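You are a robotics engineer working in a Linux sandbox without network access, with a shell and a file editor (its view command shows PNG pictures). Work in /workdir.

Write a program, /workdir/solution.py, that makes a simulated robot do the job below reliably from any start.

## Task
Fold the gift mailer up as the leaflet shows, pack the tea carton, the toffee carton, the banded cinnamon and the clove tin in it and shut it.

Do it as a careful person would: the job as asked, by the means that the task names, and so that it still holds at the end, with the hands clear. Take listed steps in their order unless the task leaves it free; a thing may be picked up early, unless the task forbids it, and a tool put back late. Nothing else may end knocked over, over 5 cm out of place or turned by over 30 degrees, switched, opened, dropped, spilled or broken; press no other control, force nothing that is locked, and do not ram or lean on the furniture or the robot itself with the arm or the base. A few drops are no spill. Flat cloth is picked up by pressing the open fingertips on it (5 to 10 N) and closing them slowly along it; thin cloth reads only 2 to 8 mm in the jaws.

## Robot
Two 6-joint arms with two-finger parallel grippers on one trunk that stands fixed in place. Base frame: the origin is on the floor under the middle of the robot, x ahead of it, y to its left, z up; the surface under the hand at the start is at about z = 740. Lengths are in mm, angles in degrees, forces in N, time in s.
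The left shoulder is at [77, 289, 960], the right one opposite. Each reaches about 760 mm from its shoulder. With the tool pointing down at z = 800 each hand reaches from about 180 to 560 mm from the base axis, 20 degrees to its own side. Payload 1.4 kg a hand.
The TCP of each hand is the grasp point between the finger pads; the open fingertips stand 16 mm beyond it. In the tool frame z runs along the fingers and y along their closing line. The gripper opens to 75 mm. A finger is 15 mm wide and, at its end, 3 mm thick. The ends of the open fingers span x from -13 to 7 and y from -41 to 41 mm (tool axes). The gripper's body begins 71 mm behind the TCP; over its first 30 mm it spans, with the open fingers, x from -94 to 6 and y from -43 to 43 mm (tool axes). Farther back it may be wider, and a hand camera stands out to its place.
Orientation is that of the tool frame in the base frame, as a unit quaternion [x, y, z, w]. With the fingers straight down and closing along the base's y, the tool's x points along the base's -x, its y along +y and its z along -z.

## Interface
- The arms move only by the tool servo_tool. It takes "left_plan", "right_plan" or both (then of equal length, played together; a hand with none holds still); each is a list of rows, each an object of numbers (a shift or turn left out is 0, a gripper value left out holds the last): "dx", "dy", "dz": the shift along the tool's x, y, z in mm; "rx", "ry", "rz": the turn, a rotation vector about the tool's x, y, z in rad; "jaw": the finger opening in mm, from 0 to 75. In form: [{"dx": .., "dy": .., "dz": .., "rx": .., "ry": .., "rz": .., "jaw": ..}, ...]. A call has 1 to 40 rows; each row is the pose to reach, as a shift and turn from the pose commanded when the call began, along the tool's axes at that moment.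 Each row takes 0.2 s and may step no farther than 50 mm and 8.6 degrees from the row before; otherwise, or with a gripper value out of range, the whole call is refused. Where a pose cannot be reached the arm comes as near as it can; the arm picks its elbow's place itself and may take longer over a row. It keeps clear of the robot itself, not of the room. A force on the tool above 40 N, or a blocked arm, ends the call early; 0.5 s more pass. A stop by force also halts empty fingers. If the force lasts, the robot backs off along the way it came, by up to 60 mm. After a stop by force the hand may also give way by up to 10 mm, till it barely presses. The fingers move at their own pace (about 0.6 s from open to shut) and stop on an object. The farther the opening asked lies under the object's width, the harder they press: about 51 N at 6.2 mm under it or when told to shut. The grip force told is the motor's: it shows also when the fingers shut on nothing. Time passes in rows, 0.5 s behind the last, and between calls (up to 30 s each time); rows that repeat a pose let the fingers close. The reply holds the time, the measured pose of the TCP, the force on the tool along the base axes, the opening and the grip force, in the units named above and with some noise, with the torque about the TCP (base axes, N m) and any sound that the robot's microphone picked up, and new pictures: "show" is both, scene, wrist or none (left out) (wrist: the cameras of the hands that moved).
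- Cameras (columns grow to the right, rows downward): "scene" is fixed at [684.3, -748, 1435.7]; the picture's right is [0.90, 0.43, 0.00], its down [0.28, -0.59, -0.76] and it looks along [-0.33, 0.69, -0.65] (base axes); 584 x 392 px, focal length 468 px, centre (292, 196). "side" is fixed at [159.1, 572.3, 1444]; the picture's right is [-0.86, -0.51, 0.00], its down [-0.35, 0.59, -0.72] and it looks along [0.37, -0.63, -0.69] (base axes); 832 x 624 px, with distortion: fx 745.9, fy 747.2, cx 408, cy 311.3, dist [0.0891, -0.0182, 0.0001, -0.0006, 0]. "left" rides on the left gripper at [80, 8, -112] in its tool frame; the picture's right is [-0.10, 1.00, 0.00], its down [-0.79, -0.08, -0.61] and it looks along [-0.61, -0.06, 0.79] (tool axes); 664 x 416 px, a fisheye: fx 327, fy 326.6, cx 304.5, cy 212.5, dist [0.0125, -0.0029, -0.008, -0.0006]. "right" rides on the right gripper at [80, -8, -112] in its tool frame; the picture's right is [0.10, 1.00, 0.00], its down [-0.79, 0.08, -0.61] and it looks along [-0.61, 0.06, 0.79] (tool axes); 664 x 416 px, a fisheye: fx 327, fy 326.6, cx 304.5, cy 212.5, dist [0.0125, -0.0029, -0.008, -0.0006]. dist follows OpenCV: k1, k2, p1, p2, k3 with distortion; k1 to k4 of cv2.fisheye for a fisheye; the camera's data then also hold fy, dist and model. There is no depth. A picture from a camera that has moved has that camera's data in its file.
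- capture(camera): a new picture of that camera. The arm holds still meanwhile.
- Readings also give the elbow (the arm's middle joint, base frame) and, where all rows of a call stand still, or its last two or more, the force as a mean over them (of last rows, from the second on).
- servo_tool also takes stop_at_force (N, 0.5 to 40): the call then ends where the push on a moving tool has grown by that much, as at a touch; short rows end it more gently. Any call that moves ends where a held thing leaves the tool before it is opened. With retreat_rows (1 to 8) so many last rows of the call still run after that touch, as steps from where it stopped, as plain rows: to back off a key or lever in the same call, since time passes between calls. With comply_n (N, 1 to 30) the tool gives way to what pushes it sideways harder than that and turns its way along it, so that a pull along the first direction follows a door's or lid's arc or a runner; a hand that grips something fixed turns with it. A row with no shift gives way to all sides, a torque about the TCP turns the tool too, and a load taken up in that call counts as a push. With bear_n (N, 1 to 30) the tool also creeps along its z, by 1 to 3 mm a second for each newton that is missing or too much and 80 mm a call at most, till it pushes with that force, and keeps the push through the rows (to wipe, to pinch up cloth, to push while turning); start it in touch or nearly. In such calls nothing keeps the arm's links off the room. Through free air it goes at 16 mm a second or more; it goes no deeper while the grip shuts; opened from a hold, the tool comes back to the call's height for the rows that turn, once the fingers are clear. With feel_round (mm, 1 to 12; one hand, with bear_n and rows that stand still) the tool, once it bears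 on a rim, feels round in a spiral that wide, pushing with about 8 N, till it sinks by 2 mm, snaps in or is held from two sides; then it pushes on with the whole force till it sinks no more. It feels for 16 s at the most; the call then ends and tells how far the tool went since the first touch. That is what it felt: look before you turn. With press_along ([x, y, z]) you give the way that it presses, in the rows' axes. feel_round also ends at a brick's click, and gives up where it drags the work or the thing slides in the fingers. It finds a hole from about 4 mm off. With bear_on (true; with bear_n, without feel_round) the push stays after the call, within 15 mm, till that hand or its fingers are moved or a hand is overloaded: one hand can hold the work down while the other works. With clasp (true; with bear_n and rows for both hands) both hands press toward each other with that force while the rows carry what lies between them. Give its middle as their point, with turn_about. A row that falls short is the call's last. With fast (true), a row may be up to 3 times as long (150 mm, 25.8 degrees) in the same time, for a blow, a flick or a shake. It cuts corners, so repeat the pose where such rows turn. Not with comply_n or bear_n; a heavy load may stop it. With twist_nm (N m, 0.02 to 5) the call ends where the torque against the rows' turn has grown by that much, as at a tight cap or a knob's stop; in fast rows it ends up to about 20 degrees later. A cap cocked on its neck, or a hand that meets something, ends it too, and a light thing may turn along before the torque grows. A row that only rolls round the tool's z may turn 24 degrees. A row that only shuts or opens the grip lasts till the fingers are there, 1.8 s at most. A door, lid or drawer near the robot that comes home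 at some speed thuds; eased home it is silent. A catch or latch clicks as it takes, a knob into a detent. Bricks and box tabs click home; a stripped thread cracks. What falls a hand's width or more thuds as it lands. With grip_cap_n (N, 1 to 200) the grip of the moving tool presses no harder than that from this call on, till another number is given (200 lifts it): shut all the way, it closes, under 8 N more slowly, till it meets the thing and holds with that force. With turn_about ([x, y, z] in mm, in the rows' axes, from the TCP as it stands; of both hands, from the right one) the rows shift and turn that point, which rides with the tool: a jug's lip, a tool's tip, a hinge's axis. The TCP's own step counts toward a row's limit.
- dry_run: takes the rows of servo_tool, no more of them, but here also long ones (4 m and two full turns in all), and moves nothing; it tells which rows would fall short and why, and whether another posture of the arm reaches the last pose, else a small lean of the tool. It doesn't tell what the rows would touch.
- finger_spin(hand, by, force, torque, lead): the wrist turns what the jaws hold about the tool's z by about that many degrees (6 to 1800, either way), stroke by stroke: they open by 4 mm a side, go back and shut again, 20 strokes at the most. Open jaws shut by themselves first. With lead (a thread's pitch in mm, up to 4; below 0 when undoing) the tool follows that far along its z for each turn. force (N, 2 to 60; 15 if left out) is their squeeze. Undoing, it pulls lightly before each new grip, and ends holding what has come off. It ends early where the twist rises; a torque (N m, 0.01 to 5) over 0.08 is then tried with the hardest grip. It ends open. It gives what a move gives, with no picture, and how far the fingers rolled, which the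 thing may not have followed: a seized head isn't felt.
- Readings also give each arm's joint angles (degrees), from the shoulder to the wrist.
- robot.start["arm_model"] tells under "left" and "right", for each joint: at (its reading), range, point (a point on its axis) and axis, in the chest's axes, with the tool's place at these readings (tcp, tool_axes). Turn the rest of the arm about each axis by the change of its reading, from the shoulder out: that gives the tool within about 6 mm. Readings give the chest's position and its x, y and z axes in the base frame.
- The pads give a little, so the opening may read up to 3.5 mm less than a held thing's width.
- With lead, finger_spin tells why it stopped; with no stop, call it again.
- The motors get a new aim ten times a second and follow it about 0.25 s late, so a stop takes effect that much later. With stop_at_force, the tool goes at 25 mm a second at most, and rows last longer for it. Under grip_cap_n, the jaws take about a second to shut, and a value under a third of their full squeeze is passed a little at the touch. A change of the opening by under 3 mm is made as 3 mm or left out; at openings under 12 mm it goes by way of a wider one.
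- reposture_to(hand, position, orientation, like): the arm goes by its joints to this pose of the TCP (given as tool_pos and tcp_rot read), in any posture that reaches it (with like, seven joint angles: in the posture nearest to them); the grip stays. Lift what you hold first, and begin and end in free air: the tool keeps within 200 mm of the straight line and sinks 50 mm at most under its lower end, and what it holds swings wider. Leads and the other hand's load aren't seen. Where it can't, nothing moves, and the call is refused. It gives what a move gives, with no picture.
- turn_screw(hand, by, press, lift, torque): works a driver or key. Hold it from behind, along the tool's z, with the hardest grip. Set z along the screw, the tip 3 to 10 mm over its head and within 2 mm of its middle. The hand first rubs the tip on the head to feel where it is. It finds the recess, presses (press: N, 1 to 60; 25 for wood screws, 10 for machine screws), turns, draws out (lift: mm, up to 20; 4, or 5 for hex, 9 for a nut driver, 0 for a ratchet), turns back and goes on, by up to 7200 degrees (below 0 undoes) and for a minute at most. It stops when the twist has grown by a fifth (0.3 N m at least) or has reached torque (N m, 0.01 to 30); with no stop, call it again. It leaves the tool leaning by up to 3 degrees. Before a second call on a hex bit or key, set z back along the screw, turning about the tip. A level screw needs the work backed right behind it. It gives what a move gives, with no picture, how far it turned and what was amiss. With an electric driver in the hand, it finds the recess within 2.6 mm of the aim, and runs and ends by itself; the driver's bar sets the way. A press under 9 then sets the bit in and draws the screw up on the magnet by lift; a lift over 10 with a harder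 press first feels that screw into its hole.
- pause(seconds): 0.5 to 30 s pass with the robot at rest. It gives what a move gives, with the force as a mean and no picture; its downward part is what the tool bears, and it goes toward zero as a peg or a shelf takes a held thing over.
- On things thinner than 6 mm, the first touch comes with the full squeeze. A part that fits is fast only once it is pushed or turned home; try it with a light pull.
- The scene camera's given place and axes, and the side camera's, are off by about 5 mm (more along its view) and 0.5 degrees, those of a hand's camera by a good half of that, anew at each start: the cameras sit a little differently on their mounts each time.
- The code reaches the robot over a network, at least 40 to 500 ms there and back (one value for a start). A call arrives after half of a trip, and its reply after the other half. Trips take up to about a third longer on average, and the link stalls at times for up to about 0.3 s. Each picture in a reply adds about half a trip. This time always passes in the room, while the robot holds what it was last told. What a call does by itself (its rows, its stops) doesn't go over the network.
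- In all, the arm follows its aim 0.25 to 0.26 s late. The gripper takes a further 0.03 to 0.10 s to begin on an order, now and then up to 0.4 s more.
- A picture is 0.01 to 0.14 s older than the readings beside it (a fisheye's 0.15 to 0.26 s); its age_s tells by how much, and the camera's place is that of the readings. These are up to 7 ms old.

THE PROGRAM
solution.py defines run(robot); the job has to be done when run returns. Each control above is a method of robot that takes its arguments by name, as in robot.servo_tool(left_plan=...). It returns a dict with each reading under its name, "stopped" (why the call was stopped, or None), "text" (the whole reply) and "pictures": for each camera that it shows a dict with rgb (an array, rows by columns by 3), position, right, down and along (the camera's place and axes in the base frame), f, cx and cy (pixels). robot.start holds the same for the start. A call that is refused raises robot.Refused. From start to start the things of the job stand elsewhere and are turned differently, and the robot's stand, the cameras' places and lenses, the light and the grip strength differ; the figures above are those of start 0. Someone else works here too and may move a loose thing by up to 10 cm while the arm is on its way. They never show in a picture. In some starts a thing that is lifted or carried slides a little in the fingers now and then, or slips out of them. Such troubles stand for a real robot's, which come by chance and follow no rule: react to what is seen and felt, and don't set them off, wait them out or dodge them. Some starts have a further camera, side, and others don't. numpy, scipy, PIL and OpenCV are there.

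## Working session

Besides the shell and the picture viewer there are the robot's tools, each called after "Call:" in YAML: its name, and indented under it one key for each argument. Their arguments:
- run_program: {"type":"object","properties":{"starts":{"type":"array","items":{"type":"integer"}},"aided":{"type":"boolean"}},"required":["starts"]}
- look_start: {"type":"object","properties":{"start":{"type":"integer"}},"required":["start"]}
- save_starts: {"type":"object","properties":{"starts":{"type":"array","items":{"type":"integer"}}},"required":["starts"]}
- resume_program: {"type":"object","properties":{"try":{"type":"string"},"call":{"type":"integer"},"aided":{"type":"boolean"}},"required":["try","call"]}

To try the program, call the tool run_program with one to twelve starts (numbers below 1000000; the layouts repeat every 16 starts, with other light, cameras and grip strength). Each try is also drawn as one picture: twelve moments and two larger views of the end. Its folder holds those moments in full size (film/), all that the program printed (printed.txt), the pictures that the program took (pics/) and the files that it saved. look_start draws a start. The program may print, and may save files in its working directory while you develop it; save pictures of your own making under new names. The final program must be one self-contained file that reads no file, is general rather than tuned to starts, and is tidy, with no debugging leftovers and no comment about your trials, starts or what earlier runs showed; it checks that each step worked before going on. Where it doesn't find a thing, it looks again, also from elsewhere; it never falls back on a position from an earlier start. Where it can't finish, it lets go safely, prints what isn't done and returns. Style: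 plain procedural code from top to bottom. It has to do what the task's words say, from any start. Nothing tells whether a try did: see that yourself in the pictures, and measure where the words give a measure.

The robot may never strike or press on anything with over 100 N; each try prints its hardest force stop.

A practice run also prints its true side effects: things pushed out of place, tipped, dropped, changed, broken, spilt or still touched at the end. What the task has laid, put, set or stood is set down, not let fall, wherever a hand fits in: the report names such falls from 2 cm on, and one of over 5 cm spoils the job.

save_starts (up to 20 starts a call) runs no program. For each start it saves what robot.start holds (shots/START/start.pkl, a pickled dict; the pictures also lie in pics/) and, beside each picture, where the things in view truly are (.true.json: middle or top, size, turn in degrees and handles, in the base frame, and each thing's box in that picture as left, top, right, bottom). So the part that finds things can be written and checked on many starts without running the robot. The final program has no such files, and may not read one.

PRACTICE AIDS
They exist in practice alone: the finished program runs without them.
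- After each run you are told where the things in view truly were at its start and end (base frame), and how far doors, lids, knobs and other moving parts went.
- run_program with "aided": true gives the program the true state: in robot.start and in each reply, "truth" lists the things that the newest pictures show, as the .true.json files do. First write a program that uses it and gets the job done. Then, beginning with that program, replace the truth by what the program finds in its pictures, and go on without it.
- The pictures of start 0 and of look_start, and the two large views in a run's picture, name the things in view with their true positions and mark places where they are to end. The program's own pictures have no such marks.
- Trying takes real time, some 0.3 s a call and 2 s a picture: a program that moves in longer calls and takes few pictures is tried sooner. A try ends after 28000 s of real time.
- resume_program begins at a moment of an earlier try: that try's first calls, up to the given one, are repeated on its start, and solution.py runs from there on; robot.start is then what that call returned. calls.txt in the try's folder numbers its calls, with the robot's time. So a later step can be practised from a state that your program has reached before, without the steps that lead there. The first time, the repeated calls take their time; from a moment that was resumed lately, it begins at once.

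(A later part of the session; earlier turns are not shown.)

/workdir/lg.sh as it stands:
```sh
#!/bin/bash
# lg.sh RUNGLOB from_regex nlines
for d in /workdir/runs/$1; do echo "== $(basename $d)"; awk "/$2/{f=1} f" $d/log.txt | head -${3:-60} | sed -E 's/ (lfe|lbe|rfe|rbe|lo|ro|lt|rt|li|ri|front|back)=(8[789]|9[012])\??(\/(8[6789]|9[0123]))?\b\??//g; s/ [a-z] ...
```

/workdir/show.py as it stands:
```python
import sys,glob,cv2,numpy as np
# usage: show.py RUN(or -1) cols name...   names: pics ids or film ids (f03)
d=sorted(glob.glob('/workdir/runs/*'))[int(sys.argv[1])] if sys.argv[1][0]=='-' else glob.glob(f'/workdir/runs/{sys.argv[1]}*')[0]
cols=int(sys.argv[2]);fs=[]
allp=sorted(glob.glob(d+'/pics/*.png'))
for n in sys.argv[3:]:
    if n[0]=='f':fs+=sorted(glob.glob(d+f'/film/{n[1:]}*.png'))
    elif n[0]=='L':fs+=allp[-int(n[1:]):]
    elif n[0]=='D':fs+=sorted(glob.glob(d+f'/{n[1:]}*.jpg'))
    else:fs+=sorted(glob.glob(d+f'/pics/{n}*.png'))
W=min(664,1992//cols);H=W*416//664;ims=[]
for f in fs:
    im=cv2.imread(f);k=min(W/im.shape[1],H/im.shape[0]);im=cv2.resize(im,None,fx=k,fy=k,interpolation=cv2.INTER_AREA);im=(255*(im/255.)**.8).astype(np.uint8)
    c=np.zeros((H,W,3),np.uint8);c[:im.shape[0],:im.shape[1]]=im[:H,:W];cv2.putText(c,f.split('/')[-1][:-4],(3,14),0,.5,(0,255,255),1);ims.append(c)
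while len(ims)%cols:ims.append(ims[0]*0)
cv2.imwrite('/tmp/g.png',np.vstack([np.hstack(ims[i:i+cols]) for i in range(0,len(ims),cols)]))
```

```bash
cd /workdir; cat parts/20_see.py parts/25_find.py
```

```text
# ------------------------------------------------------------------ seeing

HUES = {"table": (-0.135, 0.015), "card": (0.07, 0.085), "grey": (0, 0.015),
        "tea carton": (-0.135, 0.14), "toffee carton": (0.28, 0.03),
        "banded cinnamon": (0.17, 0.11), "clove tin": (0.11, 0.24)}
KIND = {name: number for number, name in enumerate(HUES)}
JOINT_PLAY = np.array([0.1, 0.12, 0.12, 0.25, 0.25, 0.25])
BACKLASH = np.array([0.17, 0.08, 0.06, 0.06, 0.1, 0.06])
belief = {}
arms = {}


def start_belief():
    build = [1, 1.5, 1.5, 2.5, 1.5, 1.5, 5, 5, 5, 3, 3, 0.7, 0.7]
    spread = np.r_[300, 300, 90, np.full(16, 0.2), build, build, JOINT_PLAY, JOINT_PLAY,
                   np.tile([2.5, 2.5, 4, 0.35, 0.35, 0.35], 2), np.tile([5, 5, 8, 0.5, 0.5, 0.5], 2)]
    belief.update(values=np.zeros(len(spread)), cover=np.diag(spread**2))


def assume(index, value, spread):
    """Forget what was known of some estimates and start them anew."""
    belief["values"][index] = value
    belief["cover"][index, :] = belief["cover"][:, index] = 0
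    doubt(index, spread)


def doubt(index, spread):
    index = np.arange(len(belief["values"]))[index]
    belief["cover"][index, index] += np.square(spread)


def folded(crease):
    return belief["values"][CREASE[crease]]


def true_tool(hand, joints, values):
    """Where the tool really is: the joints' zeros, the arm's seat and its links are all off."""
    error = values[BUILD[hand]]
    position, rot, points, axes = forward(hand, joints + error[:6] + values[PLAY[hand]])
    slides = np.vstack([X, Y, Z, unit(points[2] - points[1]), unit(points[3] - points[2])])
    seat = turn(X, error[11]) @ turn(Y, error[12])
    position = points[0] + seat @ (position + error[6:11] @ slides - points[0])
    return position, seat @ rot, points, axes, slides


def take_view(name, picture):
    """A picture with its hue, what each pixel shows, and the joints behind it."""
    rgb = gaussian_filter(picture["rgb"].astype(np.float32), (0.7, 0.7, 0))
    light = rgb.sum(axis=2) + 20
    hue = (rgb[..., :2] - rgb[..., 1:]) / light[..., None]
    off = np.array([np.hypot(hue[..., 0] - a, hue[..., 1] - b) for a, b in HUES.values()])
    view = dict(picture, name=name, hue=hue, light=light, kind=np.uint8(off.argmin(axis=0)),
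                card=np.uint8((off[KIND["card"]] < 0.045) & (light > 80)),
                table=np.uint8(off[KIND["table"]] < 0.06))
    if name in SIDE:
        arm = arms[name]
        view.update(read=forward(name, arm["read"]), joints=arm["read"] - arm["way"] * BACKLASH)
    return view


def true_camera(view, values):
    """A camera's place and axes, with the estimated errors taken out."""
    name = view["name"]
    eye, axes = np.array(view["position"]), np.c_[view["right"], view["down"], view["along"]]
    if name in SIDE:
        position, rot = true_tool(name, view["joints"], values)[:2]
        change = rot @ view["read"][1].T
        eye, axes = position + change @ (eye - view["read"][0]), change @ axes
    error = values[MOUNT[name]]
    return eye + axes @ error[:3], axes @ Rotation.from_rotvec(np.radians(error[3:])).as_matrix()


def project(view, camera, points):
    local = (points - camera[0]) @ camera[1]
    radius = np.hypot(local[..., 0], local[..., 1]) + 1e-9
    angle = np.arctan2(radius, local[..., 2])
    k = view.get("dist", np.zeros(5))
    if view.get("model") == "fisheye":
        bent = np.minimum(angle, 1.3) * np.polyval(np.r_[k[::-1], 1], np.minimum(angle, 1.3)**2)
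    else:
        bent = np.tan(np.minimum(angle, 0.9))
        bent = bent * (1 + k[0] * bent**2 + k[1] * bent**4)
    focal = np.array([view["f"], view.get("fy", view["f"])])
    return local[..., :2] * (bent / radius)[..., None] * focal + (view["cx"], view["cy"])


def read(image, pixels, order=1):
    return map_coordinates(image, [pixels[..., 1], pixels[..., 0]], order=order,
                           output=np.float32, cval=0)


def visible_edges(values, eye):
    """The mailer's edge points in sight: panel, place, way across, and what lies behind."""
    frames = rots, shifts = panel_frames(values)
    rot = rots[EDGE_PANEL]
    points = np.einsum("nij,nj->ni", rot, EDGE_POINT) + shifts[EDGE_PANEL]
    normal, face = np.einsum("nij,nj->ni", rot, EDGE_NORMAL), rot[:, :, 2]
    ray = unit(points - eye)
    across = unit(np.cross(np.cross(face, normal), ray))
    across *= np.sign(dot(across, normal))[:, None]
    hidden = card_hits(frames, eye, points).min(axis=0) < dot(points - eye, ray) - 5
    free = np.isinf(card_hits(frames, eye, points + 4 * across).min(axis=0)) & ~EDGE_CREASE
    skin = np.where(free | (dot(normal, ray) > 0), np.sign(dot(across, face)), 0)
    skin = np.where(EDGE_CREASE, -np.sign(dot(face, ray)), skin)
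    points = points + face * (skin * CARD / 2)[:, None]
    return EDGE_PANEL[~hidden], points[~hidden], across[~hidden], free[~hidden]


def match_edges(view, values, reach):
    """Find the edges within reach pixels of where they are expected; the misses are in mm."""
    camera = true_camera(view, values)
    panel, points, across, free = visible_edges(values, camera[0])
    pixels = project(view, camera, points)
    way = project(view, camera, points + across) - pixels
    scale = np.linalg.norm(way, axis=1) + 1e-9
    steps = np.arange(-reach - 5, reach + 5.1, 0.5)
    lines = pixels[:, None] + steps[:, None] * unit(way)[:, None]
    card, table = read(view["card"], lines, 0), read(view["table"], lines, 0)
    inside = np.maximum(card[:, :-20], card[:, 4:-16])
    red = read(view["hue"][..., 0], lines)
    rim = (red[:, 7:-13] - red[:, 13:-7]) * inside * np.maximum(table[:, 20:], table[:, 16:-4])
    shade = np.log(read(view["light"], lines) + 1)
    line = gaussian_filter1d(np.abs(shade[:, 8:-12] - shade[:, 12:-8]), 3, axis=1)
    line *= inside * np.maximum(card[:, 20:], card[:, 16:-4]) * (reach <= 6)
    strength = np.where(free[:, None], rim / 0.07, line / 0.04)
    best = strength.argmax(axis=1)
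    near = np.abs(np.arange(strength.shape[1]) - best[:, None]) <= 4
    weight = near * np.maximum(strength - 0.6 * strength.max(axis=1, keepdims=True), 0)
    miss = weight @ steps[10:-10] / (weight.sum(axis=1) + 1e-9) / scale
    found = (strength.max(axis=1) > 1) & (best > 0) & (best < strength.shape[1] - 1)
    noise = np.where(free, 0.4, 1.2) + 1 / scale
    return panel[found], points[found], across[found], miss[found], noise[found], scale[found]


def sensitivity(view, values, points, across, panel=None):
    """How far the points seem to shift across their edges for a unit of each estimate."""
    def lever(point, axis):
        return np.radians(dot(across, np.cross(axis, points - point)))

    name = view["name"]
    table = np.zeros((len(points), len(values)))
    eye, axes = true_camera(view, values)
    table[:, MOUNT[name]] = -np.c_[across @ axes, np.transpose([lever(eye, a) for a in axes.T])]
    if panel is None:
        return table
    if name in SIDE:
        pivots, axes, slides = true_tool(name, view["joints"], values)[2:]
        table[:, PLAY[name]] = -np.transpose([lever(*joint) for joint in zip(pivots, axes)])
        table[:, BUILD[name]] = np.c_[table[:, PLAY[name]], -across @ slides.T,
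                                      -lever(pivots[0], X), -lever(pivots[0], Y)]
    rots, shifts = panel_frames(values)
    table[:, PLACE] = np.c_[across[:, :2], lever(shifts[0], Z)]
    chain = panel.copy()
    while chain.max(initial=0) > 0:
        for number in np.unique(chain[chain > 0]):
            out, crease = PANELS[NAMES[number]][1:3]
            swing = lever(rots[number] @ out * crease + shifts[number],
                          rots[number] @ np.cross(out, Z))
            table[chain == number, CREASE[NAMES[number]]] = swing[chain == number]
        chain = np.where(chain > 0, np.take(PARENTS, chain), 0)
    return table


def covered(view, camera, values):
    """How much card and how much table lies inside the mailer's outline, in square mm."""
    rots, shifts = panel_frames(values)
    points = np.einsum("nij,nj->ni", rots[RIM_PANEL], RIM_POINT) + shifts[RIM_PANEL]
    rims = np.int32(np.round(project(view, camera, points) * 16))
    mask = np.zeros(view["card"].shape, np.uint8)
    for number in range(len(NAMES)):
        cv2.fillPoly(mask, [rims[RIM_PANEL == number]], 255, shift=4)
    scale = view["f"] / np.linalg.norm(camera[0] - at(0, 0, 0))
    return np.array([cv2.countNonZero(mask & view[kind]) for kind in ("card", "table")]) / scale**2


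def misfit(views):
    """The share of the mailer's outline through which the table shows."""
    values = belief["values"]
    card, table = sum(covered(view, true_camera(view, values), values) for view in views)
    return (table + 100) / (card + table + 100)


def fit_outline(views):
    """Move the much doubted estimates till the mailer's outline covers the card that is seen."""
    start, spread = belief["values"].copy(), np.sqrt(np.diag(belief["cover"]))
    loose = np.flatnonzero(spread[:len(NAMES) + 2] > 3.5)
    cameras = [true_camera(view, start) for view in views]

    def score(values):
        card, table = sum(covered(view, camera, values) for view, camera in zip(views, cameras))
        return card - table - 25 * np.sum(((values - start) / spread)**2)

    best = start
    for size in (0.8, 0.5, 0.3, 0.2, 0.1, 0.1):
        for index in loose:
            trials = best + np.outer(np.arange(-3, 4) * size * spread[index],
                                     np.arange(len(best)) == index)
            best = max(trials, key=score)
    return best


def fit_views(views, reaches=(12, 6, 4, 3, 3)):
    """Improve the belief by the edges in these views."""
    prior, values = np.linalg.inv(belief["cover"]), fit_outline(views)
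    for reach in reaches:
        found = [match_edges(view, values, reach) for view in views]
        table = np.vstack([sensitivity(view, values, points, across, panel)
                           for view, (panel, points, across, *_) in zip(views, found)])
        miss, noise, scale = (np.concatenate(column) for column in list(zip(*found))[3:])
        step = np.zeros(len(values))
        for width in (reach / 2, reach / 4, reach / 5):
            weight = 1 / (1 + ((miss - table @ step) * scale / width)**2) / (2 * noise)**2
            known = prior + table.T @ (table * weight[:, None])
            step = np.linalg.solve(known, table.T @ (weight * miss)
                                   + prior @ (belief["values"] - values))
        values += step
    belief.update(values=values, cover=np.linalg.inv(known))
    return len(miss), np.median(np.abs(miss - table @ step) * scale)


def support(view, values):
    """How well a view bears out the mailer's edges and outline."""
    camera = true_camera(view, values)
    points, across = visible_edges(values, camera[0])[1:3]
    pixels = project(view, camera, points)
    way = project(view, camera, points + across) - pixels
    lines = pixels[:, None] + np.arange(-2.5, 3)[:, None] * unit(way)[:, None]
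    contrast = (np.ptp(np.log(read(view["light"], lines) + 1), axis=1)
                + 2 * np.ptp(read(view["hue"][..., 0], lines), axis=1))
    shown = read(view["card"] | view["table"], lines, 0).mean(axis=1) > 0.5
    weight = shown * np.minimum(np.linalg.norm(way, axis=1), 1)
    return weight @ (np.minimum(contrast / 0.2, 1) - 0.45) + covered(view, camera, values) @ (1, -1) / 200


def find_crease(views, crease):
    """The angle of a crease, searched for over its whole range."""
    def score(angle):
        values = belief["values"].copy()
        values[CREASE[crease]] = angle
        return sum(support(view, values) for view in views) + 4 * (abs(angle - folded(crease)) < 10)

    return max(folded(crease) % 5 + np.arange(-25, 115, 5), key=score)


def fit_mailer(views, creases):
    """Fit views in which some creases may be anywhere, and the mailer may have been moved."""
    before = deepcopy(belief)
    for spread in ((4, 4, 2), (40, 40, 12), (80, 80, 30)):
        found = {}
        for _ in range(3):
            belief.update(deepcopy(before))
            doubt(PLACE, spread)
            for crease, angle in found.items():
                assume(CREASE[crease], angle, 3)
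            fit_views(views)
            changed = {crease: angle for crease in creases
                       if abs((angle := find_crease(views, crease)) - folded(crease)) > 11}
            if not changed:
                break
            say('   rescan',changed)
            found.update(changed)
        if misfit(views) < 0.025:
            return True
    belief.update(before)
    return False


def measure(table, miss, noise):
    """Improve the belief by measurements with these sensitivities."""
    cover = belief["cover"]
    gain = cover @ table.T @ np.linalg.inv(table @ cover @ table.T + noise**2 * np.eye(len(miss)))
    belief.update(values=belief["values"] + gain @ miss, cover=cover - gain @ table @ cover)


def find_fingertip(brightness, pixel):
    """The middle of the topmost part of the dark finger near a pixel."""
    column, row = np.int32(pixel) - (28, 32)
    patch = brightness[row:row + 58, column:column + 57].astype(float)
    dark, light = np.percentile(patch[-8:], 10), np.percentile(patch[:24], 25)
    share = np.clip((light - patch) / (light - dark + 1e-6) * 2 - 0.5, 0, 1)
    solid = cv2.morphologyEx(np.uint8(share > 0.5), cv2.MORPH_OPEN, np.ones((3, 3)))
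    count, labels = cv2.connectedComponents(solid)
    if count < 2 or light < dark + 25:
        return None
    finger = labels == np.bincount(labels[-1], minlength=count)[1:].argmax() + 1
    if finger[:3].any() or not 120 < finger.sum() < 1600:
        return None
    share *= cv2.dilate(np.uint8(finger), np.ones((5, 5)))
    above = np.cumsum(share.sum(axis=1)) - share.sum(axis=1)
    share *= np.clip((30 - above) / (share.sum(axis=1) + 1e-6), 0, 1)[:, None]
    return np.tensordot(np.indices(share.shape)[::-1], share) / share.sum() + (column, row)


def fit_fingertips(views):
    """Learn how a hand's camera sits from the open fingertips, which are dark in all its views."""
    view, values = views[-1], belief["values"]
    brightness = np.max([view["rgb"] for view in views], axis=(0, 3))
    position, rot = true_tool(view["name"], view["joints"], values)[:2]
    camera = true_camera(view, values)
    tables, misses = [], []
    for point in position + np.array([[5, -38.9, 15], [5, 38.9, 15]]) @ rot.T:
        pixel = project(view, camera, point)
        seen = find_fingertip(brightness, pixel)
        if seen is None:
            return False
        across = aim(point - camera[0], camera[1][:, 0]).T[:2]
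        misses.append(np.linalg.solve((project(view, camera, point + across) - pixel).T,
                                      seen - pixel))
        tables.append(sensitivity(view, values, np.array([point, point]), across))
    measure(np.vstack(tables), np.concatenate(misses), 0.3)
    return True


# ----------------------------------------------------------------- finding
# A good's pose is the middle of its foot and the turn of its length: x, y, z, degrees.

GOODS = {"tea carton": (75, 45, 20), "toffee carton": (70, 42, 18),
         "banded cinnamon": (90, 28, 19), "clove tin": (48, 48, 19)}
TRUNK = 187
CELL = 4
GRID = np.stack(np.meshgrid(np.arange(0, 1000, CELL), np.arange(-800, 800, CELL), [0],
                            indexing="ij"), axis=-1)[:, :, 0].astype(float)
room = {}


def from_above(view, height):
    """What a view shows at each cell of a level plane; grey where it shows nothing."""
    camera = true_camera(view, belief["values"])
    points = GRID + (TABLE + height) * Z
    kinds = read(view["kind"] + 1, project(view, camera, points), 0) - 1
    ahead = unit(points - camera[0]) @ camera[1][:, 2] > (0.3 if view["name"] in SIDE else 0.65)
    return np.where(ahead & (kinds >= 0), kinds, KIND["grey"])


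def around(chart, near, far):
    """The mean of a chart over a ring round each cell."""
    cells = np.arange(-(far // CELL), far // CELL + 1) * CELL
    radius = np.hypot(*np.meshgrid(cells, cells))
    ring = np.float32((radius >= near) & (radius <= far))
    return cv2.filter2D(np.float32(chart), -1, ring / ring.sum(), borderType=cv2.BORDER_CONSTANT)


def corners(name, pose):
    length, width, height = GOODS[name]
    angles = np.radians(np.arange(45, 405, 22.5 if length == width else 90))
    ring = np.c_[np.cos(angles), np.sin(angles), 0 * angles]
    foot = ring / ring.max() * (length / 2, width / 2, 0) @ turn(Z, pose[3]).T + pose[:3]
    return np.r_[foot, foot + height * Z]


def fit_good(view, name, pose):
    """The pose near a guess where a good's outline best covers its colour, and how well."""
    camera = true_camera(view, belief["values"])
    own = np.uint8(view["kind"] == KIND[name])
    ground = (view["kind"] == KIND["table"]) | cv2.erode(view["card"], np.ones((5, 5)))

    def shares(pose):
        hull = cv2.convexHull(np.int32(project(view, camera, corners(name, pose)) * 16))
        mask = cv2.fillConvexPoly(np.zeros_like(own), hull, 1, shift=4)
        return np.array([cv2.countNonZero(mask & own), cv2.countNonZero(mask & ground),
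                         cv2.contourArea(hull) / 256 + 1])

    for size in (8, 8, 4, 2, 1, 1):
        for way in np.array([(0, 0, 0, 3), (1, 0, 0, 0), (0, 1, 0, 0)]):
            trials = pose + np.outer((0, 1, -1, 2, -2, 3, -3, 4, -4), way * size / 2 * (1, 1, 1, 1.8))
            pose = max(trials, key=lambda trial: shares(trial) @ (1, -1, 0))
    own, ground, area = shares(pose)
    return pose, (own - ground / 2) / area


def find_good(views, name, floor=0, near=None, within=140):
    """Search views for a good that lies on the table or on card; None if it isn't seen."""
    scores = []
    for view in views:
        kinds = from_above(view, floor + 15)
        own = kinds == KIND[name]
        score = around(own, 0, 36) * (around(kinds <= KIND["card"], 56, 76) - 2 * around(own, 56, 76))
        if near is not None:
            score *= np.linalg.norm((GRID - near)[..., :2], axis=2) < within
        scores.append(score)
    total = np.sum(scores, axis=0) * (room["table"] > -10)
    cell = np.unravel_index(total.argmax(), total.shape)
    guess = np.r_[GRID[cell][:2], TABLE + floor, 0]
    pose, quality = max((fit_good(view, name, guess) for view, score in zip(views, scores)
                         if score[cell] > 0.02), key=lambda fit: fit[1], default=(None, 0))
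    return pose if quality > 0.22 else None


def find_blank(views):
    """Search views for the flat blank, at all turns; its place and how well it fits."""
    kinds = np.array([from_above(view, CARD) for view in views])
    card, table = (kinds == KIND["card"]).sum(axis=0), (kinds == KIND["table"]).sum(axis=0)
    chart = np.float32((card - table) / np.maximum(card + table, 1))
    cells = np.arange(-80, 81) * CELL
    spots = np.stack(np.meshgrid(cells, cells, [0], indexing="ij"), axis=-1)[:, :, 0]
    fits = []
    for yaw in range(-180, 180, 4):
        inside = np.float32(panel_at(spots @ turn(Z, yaw)) >= 0)
        shape = 2 * inside - cv2.dilate(inside, np.ones((15, 15)))
        score = cv2.filter2D(chart, -1, shape / np.abs(shape).sum(), borderType=cv2.BORDER_CONSTANT)
        fits.append((score.max(), *GRID.reshape(-1, 3)[score.argmax(), :2], yaw))
    return max(fits)[1:], max(fits)[0]


def footprint(place):
    """The cells that the flat blank covers at a place."""
    return panel_at((GRID - (*place[:2], 0)) @ turn(Z, place[2])) >= 0


def map_table(views):
    """Chart the table top, and how far each cell is from what stands behind it."""
    bare = np.any([from_above(view, 0) == KIND["table"] for view in views], axis=0)
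    pieces = label(binary_opening(bare | footprint(belief["values"][PLACE]), iterations=2))[0]
    top = np.uint8(pieces == np.bincount(pieces[pieces > 0]).argmax())
    top = cv2.morphologyEx(top, cv2.MORPH_CLOSE, np.ones((27, 27))) > 0
    room["table"] = CELL * (distance_transform_edt(top) - distance_transform_edt(~top))
    room["clear"] = CELL * distance_transform_edt(top | (GRID[..., 0] < 500))


def charted(chart, points):
    cells = np.clip((points[..., :2] - GRID[0, 0, :2]) / CELL, 0, np.array(chart.shape) - 1)
    return chart[np.int32(cells[..., 0]), np.int32(cells[..., 1])]
```

```bash
cd /workdir; ./lg.sh '086_start29' 'SAVED turn_flaps' 30 220; ./lg.sh '086_start22' 'SAVED turn_flaps' 30 220; ./lg.sh '085_start16' 'SAVED turn_flaps' 30 220;  ./lg.sh '086_start17' 'SAVED turn_ears' 30 220; tail -15 runs/086_start29/printed.txt | cut -c1-300; ls runs/086_start29/pics | tail -12
```

```text
== 086_start29
SAVED turn_flaps_in call 555 t 1290.4 [387 6 3][385.4 3.5 3.5] tuck=39/40 lw=95/97 lt=86/90 li=94/90 rw=95/95 rt=83/90 ri=97?/90
in [430 10 14] lid=80 tuck=56 lw=95 lt=86? li=94? rw=95 rt=83 ri=97
held [430 10 14] lid=80 tuck=55 lw=95 lt=86 li=94 rw=95 rt=83? ri=97?
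open [432 11 14] lid=80 tuck=56 lw=95 lt=86 li=94 rw=95? rt=83? ri=97?
free [432 11 14] lid=80 tuck=56 lw=95 lt=86 li=94 rw=95? rt=83? ri=97?
90 [436 9 14] lid=67 tuck=54 lw=95 lt=86 li=94 rw=95 rt=83? ri=97?
pressed [436 9 14] lid=54 tuck=51 lw=95 lt=86 li=94 rw=95 rt=83? ri=97?
f 106le, 107ri, 108sc 250 1.21 mis 0.265 [447 -2 17][411.1 1.9 -1.5] lid=44?/90 tuck=50/90 lw=95/97 lt=86/90 li=94/90 rw=95/95 rt=83/90 ri=97?/90
 rescan {lid: np.float64(30.346716168751314)}
f 106le, 107ri, 108sc 280 1.17 mis 0.223 [447 -2 17][413.3 0.1 0.1] lid=44?/32 tuck=50/90 lw=95/97 lt=86/90 li=94/90 rw=95/95 rt=83/90 ri=97?/90
f 106le, 107ri, 108sc 468 1.02 mis 0.015 [447 -2 17][444.8 -4.7 17.8] lid=44?/73 tuck=50/90 lw=95/97 lt=86/90 li=94/90 rw=95/95 rt=83/90 ri=97?/90
 rescan {lid: np.float64(53.10214793446049)}
f 106le, 107ri, 108sc 431 0.84 mis 0.010 [447 -2 17][444.1 -5.1 17.4] lid=44?/52 tuck=50/90 lw=95/97 lt=86/90 li=94/90 rw=95/95 rt=83/90 ri=97?/90
SAVED shut call 587 t 1339.4 [447 -2 17][444.1 -5.1 17.4] lid=44?/52 tuck=50/90 lw=95/97 lt=86/90 li=94/90 rw=95/95 rt=83/90 ri=97?/90
DONE
== 086_start22
SAVED turn_flaps_in call 600 t 1484.2 [385 5 -1][383.5 4.3 -0.9] tuck=42/43 lw=93/96 lt=85/90 li=94?/90 rw=91/93
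 (lost)
in [388 6 -1] lid=75 tuck=129 lw=93? lt=85? li=94? rw=91
held [388 6 -1] lid=79 tuck=132 lw=93 lt=85 li=94 rw=91
open [386 2 -2] lid=79 tuck=98 lw=93 lt=85 li=94 rw=91
free [387 2 -2] lid=79 tuck=98 lw=93 lt=85 li=94 rw=91?
90 [387 3 -2] lid=91 tuck=88 lw=93 lt=85 li=94 rw=91?
pressed [387 2 -2] lid=91 tuck=88 lw=93 lt=85 li=94 rw=91?
f 120le, 121ri, 122sc 598 0.75 mis 0.003 [387 1 -2][384.6 -0.2 -1.8] lid=89?/88 tuck=90?/90 lw=93/96 lt=85/90 li=94/90 rw=91/93
SAVED shut call 633 t 1541.5 [387 1 -2][384.6 -0.2 -1.8] lid=89?/88 tuck=90?/90 lw=93/96 lt=85/90 li=94/90 rw=91/93
DONE
== 085_start16
SAVED turn_flaps_in call 525 t 1258.8 [396 -4 1][394.4 -6.7 1.2] lid=1?/4 tuck=42/41 lw=95/93 rw=92/92 rt=86/90 ri=93?/90
in [395 -5 1] lid=77 tuck=133 lw=95? rw=92 rt=86 ri=93
held [395 -5 1] lid=80 tuck=136 lw=95 rw=92 rt=86 ri=93?
open [390 -9 -2] lid=80 tuck=110 lw=95 rw=92 rt=86 ri=93?
free [394 -9 0] lid=80 tuck=98 lw=95 rw=92? rt=86? ri=93?
90 [394 -9 0] lid=92 tuck=88 lw=95 rw=92? rt=86? ri=93?
pressed [394 -9 0] lid=92 tuck=88 lw=95 rw=92? rt=86? ri=93?
f 104le, 105ri, 106sc 700 0.93 mis 0.002 [394 -10 0][393.8 -11.1 0.1] lid=88?/85 tuck=92?/89 lw=95/93 rw=92/92 rt=86/90 ri=93/90
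SAVED shut call 557 t 1310.4 [394 -10 0][393.8 -11.1 0.1] lid=88?/85 tuck=92?/89 lw=95/93 rw=92/92 rt=86/90 ri=93/90
DONE
== 086_start17
SAVED turn_ears_in call 276 t 710.2 [402 0 -1][404.4 -1.7 -1.2] front=84?/86 back=72/74 lfe=93/92 li=13/13 rfe=93/92 ri=22/24
f 53ri 340 0.46 mis 0.002 [402 0 0][404.2 -1.6 -0.5] back=73/74 lfe=93/92 li=13/13 rfe=93/93 ri=22?/24
f 54ri 347 0.38 mis 0.002 [402 0 0][405.1 -1.4 -0.7] lfe=93/92 li=13/13 rfe=93/93 ri=22?/24
TROUBLE the right tabs did not click
[406 2 1][405.1 -1.4 -0.7] back=86/91 li=13/13/-0 rt=70?/-0 ri=108?/24
trouble: the fingers slipped off the left inner wall
trouble: the fingers slipped off the right inner wall
627_scene.json
627_scene.png
629_scene.json
629_scene.png
631_scene.json
631_scene.png
634_left.json
634_left.png
635_right.json
635_right.png
636_scene.json
636_scene.png
```

```bash
cd /workdir; ls runs/086_start29/pics/*.png | tail -14; python show.py 086_start29 3 L9; cat runs/086_start29/calls.txt | sed -n '554,570p' | cut -c1-200
```

```text
runs/086_start29/pics/582_scene.png
runs/086_start29/pics/588_right.png
runs/086_start29/pics/602_left.png
runs/086_start29/pics/603_right.png
runs/086_start29/pics/604_scene.png
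runs/086_start29/pics/619_scene.png
runs/086_start29/pics/622_scene.png
runs/086_start29/pics/625_scene.png
runs/086_start29/pics/627_scene.png
runs/086_start29/pics/629_scene.png
runs/086_start29/pics/631_scene.png
runs/086_start29/pics/634_left.png
runs/086_start29/pics/635_right.png
runs/086_start29/pics/636_scene.png
554 1290.7 s capture
555 1291.0 s capture
556 1297.3 s servo_tool
557 1298.9 s servo_tool
558 1300.1 s servo_tool
559 1301.4 s servo_tool
560 1302.6 s servo_tool
561 1303.7 s servo_tool
562 1304.7 s servo_tool
563 1306.0 s servo_tool
564 1307.2 s servo_tool
565 1308.4 s servo_tool
566 1309.7 s servo_tool
567 1310.7 s servo_tool
568 1311.8 s servo_tool
569 1312.8 s servo_tool
570 1312.9 s capture
```

View /tmp/g.png

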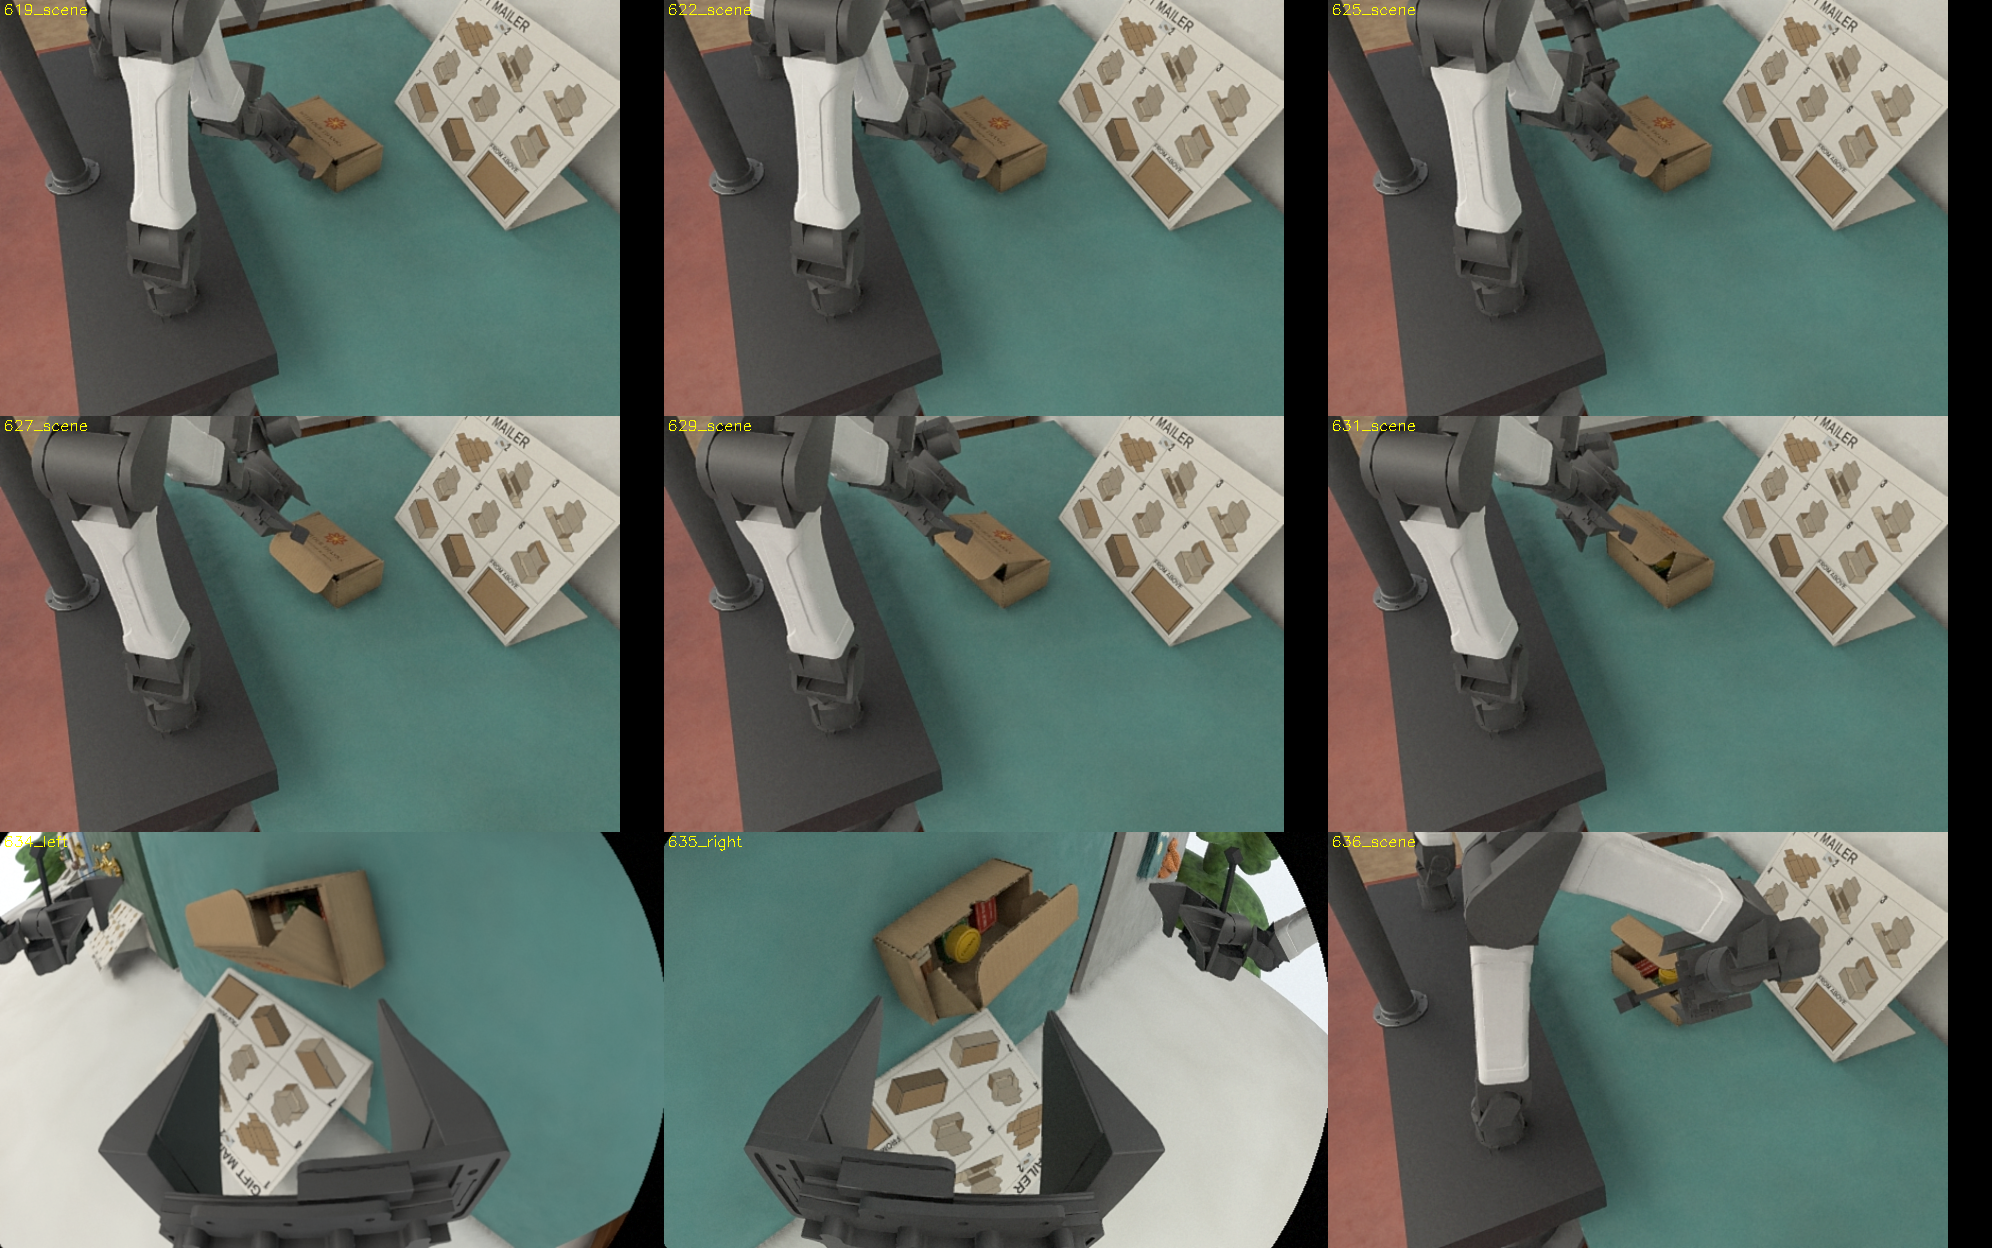

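```bash
cd /workdir; ./lg.sh '086_start25' 'SAVED clear' 50 170 | grep -v '^f .*mis 0.00' | cut -c1-170;  ./lg.sh '086_start22' 'SAVED clear' 60 170 | awk '/SAVED lay/{print;exit}{print}' | grep -v '^f [0-9]*.. [0-9]' | cut -c1-170; python show.py 086_start17 3 L6
```

```text
== 086_start25
SAVED clear_table call 46 t 106.2 [247 -82 -4][241.4 -84.2 -4.2]
(dragged, 16, ([49.9, -0.7, 2.8]), ([113.4, 104.8, 2.8])) l [117.2 109.8 2.1] F [ 2.6 4.7 -11.3] w 75.0 [300 -12 -1]
(swung, 12, ([ 74.2, 203.6, 0. ]), ([-61.3, 177.3, 0. ])) l [-57.5 177.1 1.3] F [-5.3 -3. -3.9] w 0.0 [289 -28 28]
(dragged, 16, ([49.3, -0.6, 2.8]), ([77.8, -5. , 2.8])) l [81.6 -1.5 1.4] F [ 5.5 -1. -12.3] w 75.0 [310 -20 28]
(swung, 5, ([ -75.6, -195.4, 0. ]), ([ -40. , -213.3, 0. ])) r [ -58.1 -206.3 0.8] F [ 6.7 -3.8 -7.7] w 0.0 [311 -21 28]
(swung, 5, ([ -76.2, -194.8, 0. ]), ([ -41.6, -212.4, 0. ])) r [ -53.3 -209.3 0.4] F [ 6.2 -3.2 -7.5] w 0.0 [314 -23 29]
(swung, 4, ([ -75.9, -194.9, 0. ]), ([ -46.4, -210.4, 0. ])) r [ -67.7 -201.3 0.7] F [ 6.9 -3.8 -6.1] w 0.0 [315 -24 30]
(swung, 4, ([ -75.9, -194.8, 0. ]), ([ -46.6, -210.2, 0. ])) r [ -62.3 -203.9 0.7] F [ 5.9 -3.5 -8.2] w 0.0 [316 -26 30]
(swung, 4, ([ -75.7, -195.1, 0. ]), ([ -46.4, -210.5, 0. ])) r [ -69.2 -200.5 0.6] F [ 6.8 -4. -7.3] w 0.0 [318 -28 30]
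(swung, 4, ([ -76. , -195.4, 0. ]), ([ -46.8, -210.7, 0. ])) r [ -65.9 -203.3 0.8] F [ 6.7 -3.4 -7.1] w 0.0 [318 -29 30]
(swung, 4, ([ -75.9, -194.7, 0. ]), ([ -46.7, -210. , 0. ])) r [ -68.7 -199.9 0.6] F [ 6.8 -4. -6.9] w 0.0 [319 -30 30]
(swung, 4, ([ -75.9, -195. , 0. ]), ([ -46.7, -210.2, 0. ])) r [ -66.2 -201.7 0.9] F [ 6.8 -3.6 -7. ] w 0.0 [320 -32 30]
(swung, 4, ([ -75.2, -194.6, 0. ]), ([ -46.1, -209.8, 0. ])) r [ -66.4 -200.6 0.8] F [ 6.6 -4. -6.7] w 0.0 [321 -33 30]
(dragged, 16, ([50. , -0.4, 2.8]), ([50.2, 16.3, 2.8])) l [51.4 22.4 0.8] F [ -0. 5.7 -11.6] w 74.9 [315 -22 30]
(swung, 4, ([ -75.7, -195.1, 0. ]), ([ -46.9, -210.2, 0. ])) r [ -67.5 -200.4 0.9] F [ 6.3 -4. -8.2] w 0.0 [316 -23 30]
(swung, 4, ([ -75.5, -194.6, 0. ]), ([ -46.9, -209.7, 0. ])) r [ -62.6 -203.7 0.9] F [ 6.2 -3.3 -7.5] w 0.0 [316 -24 30]
(swung, 4, ([ -75.7, -194.9, 0. ]), ([ -46.9, -210. , 0. ])) r [ -70.5 -200.5 0.7] F [ 7.1 -3.3 -7.4] w 0.0 [317 -25 30]
TROUBLE the blank could not be laid straight
== 086_start22
SAVED clear_table call 52 t 111.9 [573 -241 -164][ 570.5 -239.3 -164.2]
(dragged, 16, ([50.5, -1.9, 2.8]), ([ 72.7, -308.8, 2.8])) r [ 72.3 -311.9 3. ] F [ 0.4 -6. -13.3] w 75.1 [486 -22 -167]
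f 8le, 9ri, 10sc 1619 0.24 mis 0.001 [486 -22 -167][ 483.4 -21.4 -166.6]
(swung, 20, ([ -74.1, -195.7, 0. ]), ([ 196.2, -174.4, 0. ])) l [ 192.6 -182.6 2. ] F [ 5.3 4.7 -8.8] w 0.0 [444 13 -102]
f 12le, 13ri, 14sc 1571 0.24 mis 0.000 [444 13 -102][ 440.8 14.8 -101.4]
(swung, 22, ([ 243.8, -112.4, 0. ]), ([192.1, 172.1, 0. ])) r [195.1 173.3 0.1] F [-4.4 3.1 -6.5] w 0.0 [416 13 -35]
f 16le, 17ri, 18sc 1715 0.28 mis 0.001 [416 13 -35][414.4 14. -34.8]
(dragged, 16, ([50.5, -1.7, 2.8]), ([28.3, -0.7, 2.8])) l [23.6 -1.2 -0.4] F [ -5.7 0.1 -10.7] w 75.1 [402 25 -35]
f 20le, 21ri, 22sc 1705 0.23 mis 0.001 [402 26 -35][400. 26.6 -34.9]
(swung, 4, ([ 243.4, -111.5, 0. ]), ([258.1, -79.7, 0. ])) r [ 249.9 -101.4 0.4] F [ 2.4 8.2 -10.2] w 0.0 [402 26 -35]
f 24le, 25ri, 26sc 1756 0.24 mis 0.001 [402 25 -35][400.3 26.4 -34.8]
(swung, 4, ([ 243.2, -110.7, 0. ]), ([257.9, -78.9, 0. ])) r [250.2 -97.1 -0.3] F [ 2.5 7.4 -9. ] w 0.0 [402 25 -35]
f 28le, 29ri, 30sc 1722 0.22 mis 0.001 [404 23 -33][401.7 23.8 -33.2]
RECOVER the blank lies out of reach
f 31le, 32ri, 33sc 1740 0.23 mis 0.001 [404 23 -33][401.4 23.9 -33.3]
RECOVER the blank lies out of reach
f 34le, 35ri, 36sc 1713 0.24 mis 0.001 [404 23 -33][401.3 24.1 -33.3]
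(swung, 4, ([ 242.9, -110.6, 0. ]), ([257.4, -79.4, 0. ])) r [258.7 -81.7 -0.3] F [ 1.8 6.3 -8.9] w 0.0 [405 21 -31]
f 38le, 39ri, 40sc 1747 0.2 mis 0.001 [405 20 -30][403. 21.4 -29.9]
(swung, 11, ([ 75. , 202.3, 0. ]), ([-46.8, 183.2, 0. ])) l [-45.8 188.2 -2.5] F [-4. -2.9 0.1] w 0.0 [383 15 -8]
f 42le, 43ri, 44sc 1655 0.26 mis 0.001 [383 15 -8][380.7 15.9 -7.7]
(swung, 5, ([ 75.6, 202.4, 0. ]), ([ 30.2, 204.2, 0. ])) l [ 24.8 206.1 -1.9] F [-4. -0.4 -1.8] w 0.0 [377 14 0]
f 46le, 47ri, 48sc 1629 0.23 mis 0.001 [377 14 0][375. 15.3 -0.1]
(dragged, 16, ([50.3, -0.9, 2.8]), ([ 68.8, -18.4, 2.8])) l [ 72.9 -19.1 1.4] F [ 4. -4.2 -12.5] w 75.1 [394 2 0]
f 50le, 51ri, 52sc 1690 0.22 mis 0.001 [394 2 0][391.1 2.4 -0.3]
SAVED lay_blank call 238 t 523.3 [394 2 0][391.1 2.4 -0.3]
```

View /tmp/g.png

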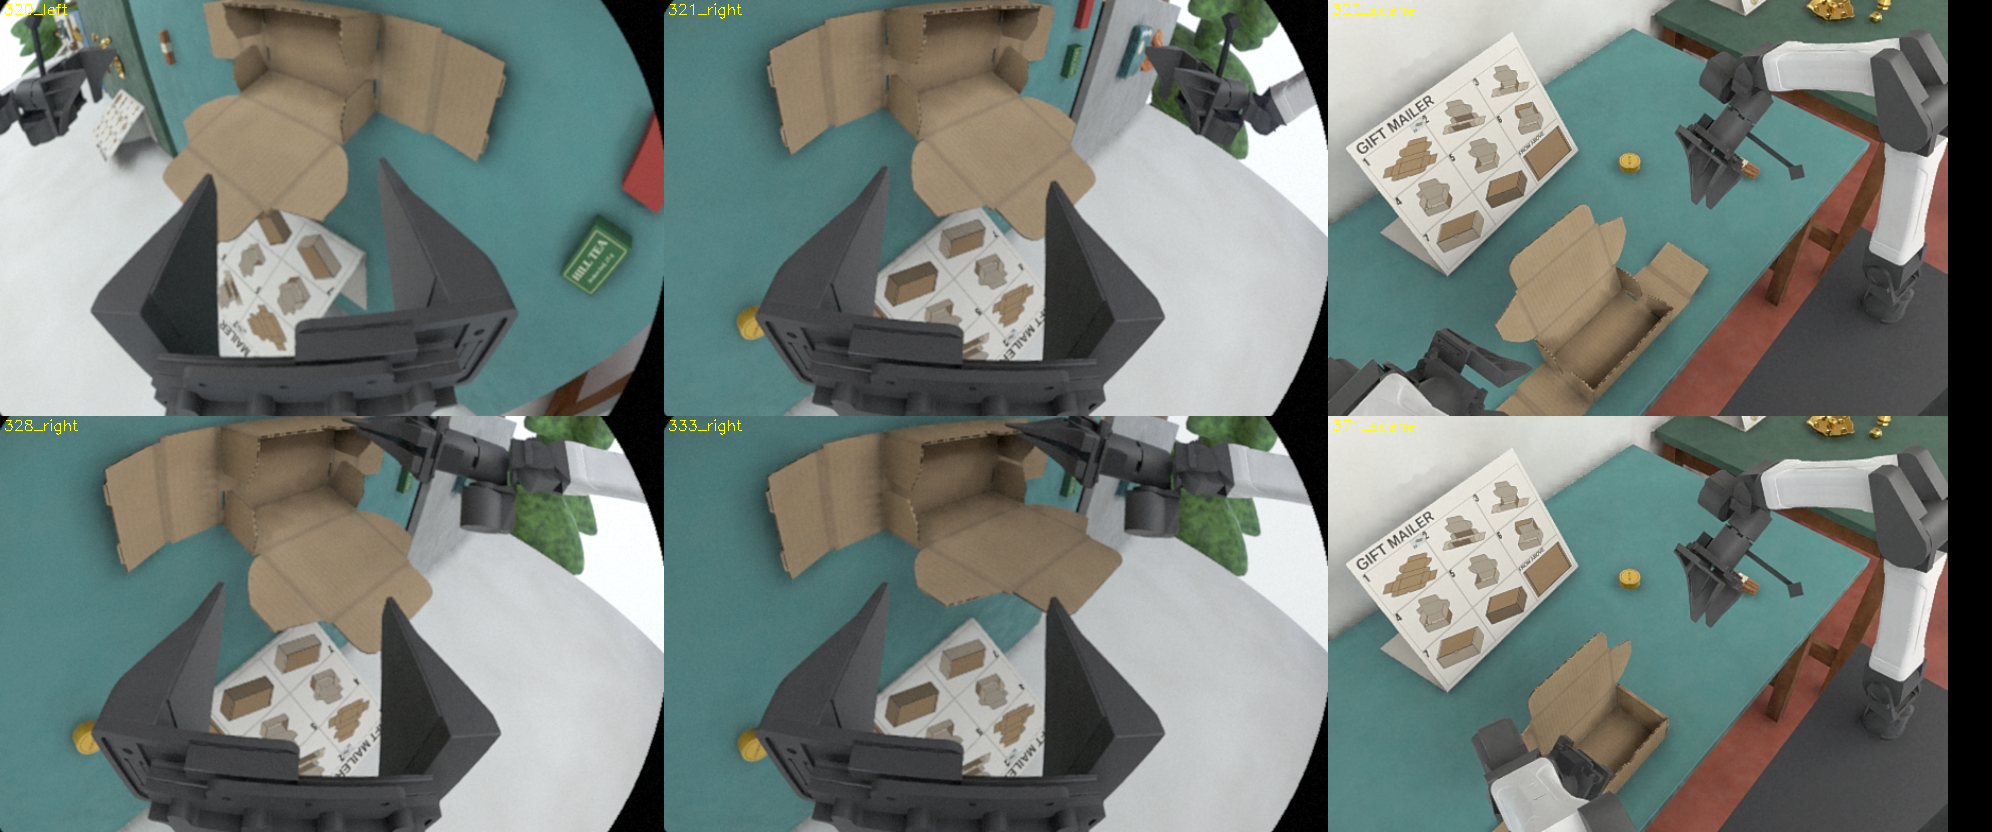

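```bash
cd /workdir; sed -n '276,335p' runs/086_start17/calls.txt | awk '{printf "%s:%s:%s ", $1,$2,substr($4,1,3)}'; echo; for d in runs/08[3-6]_* runs/07*; do if grep -q 'SAVED rightside' $d/log.txt 2>/dev/null; then echo $d $(grep 'SAVED \(turn_ears_in\|rightside\|leftside\)' $d/log.txt | cut -d' ' -f2,4); fi; done; grep -h 'click' runs/086_start22/log.txt | head
```

```text
276:710.7:cap 277:716.9:ser 278:719.1:ser 279:722.5:ser 280:723.7:ser 281:725.7:ser 282:725.8:cap 283:728.6:ser 284:731.5:ser 285:734.0:ser 286:735.6:ser 287:735.7:cap 288:738.2:ser 289:743.0:ser 290:744.3:ser 291:745.6:ser 292:746.9:ser 293:748.4:ser 294:749.5:ser 295:750.6:ser 296:751.8:ser 297:753.1:ser 298:754.5:ser 299:755.9:ser 300:757.1:ser 301:758.1:ser 302:759.7:ser 303:762.7:ser 304:764.7:ser 305:767.1:ser 306:768.9:ser 307:772.1:ser 308:774.5:ser 309:776.3:ser 310:778.1:ser 311:781.7:ser 312:784.3:ser 313:786.1:ser 314:787.9:ser 315:791.3:ser 316:792.5:ser 317:794.4:ser 318:795.7:ser 319:799.1:ser 320:801.4:ser 321:803.5:ser 322:805.2:ser 323:805.2:cap 
runs/084_start16 turn_ears_in 284 rightside 326 leftside 371
runs/086_start22 turn_ears_in 375 rightside 417 leftside 454
runs/086_start29 turn_ears_in 320 rightside 362 leftside 400
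runs/074_start2 turn_ears_in 213 rightside 253 leftside 293
   ~~ heard: click, click
   ~~ heard: click, click
```

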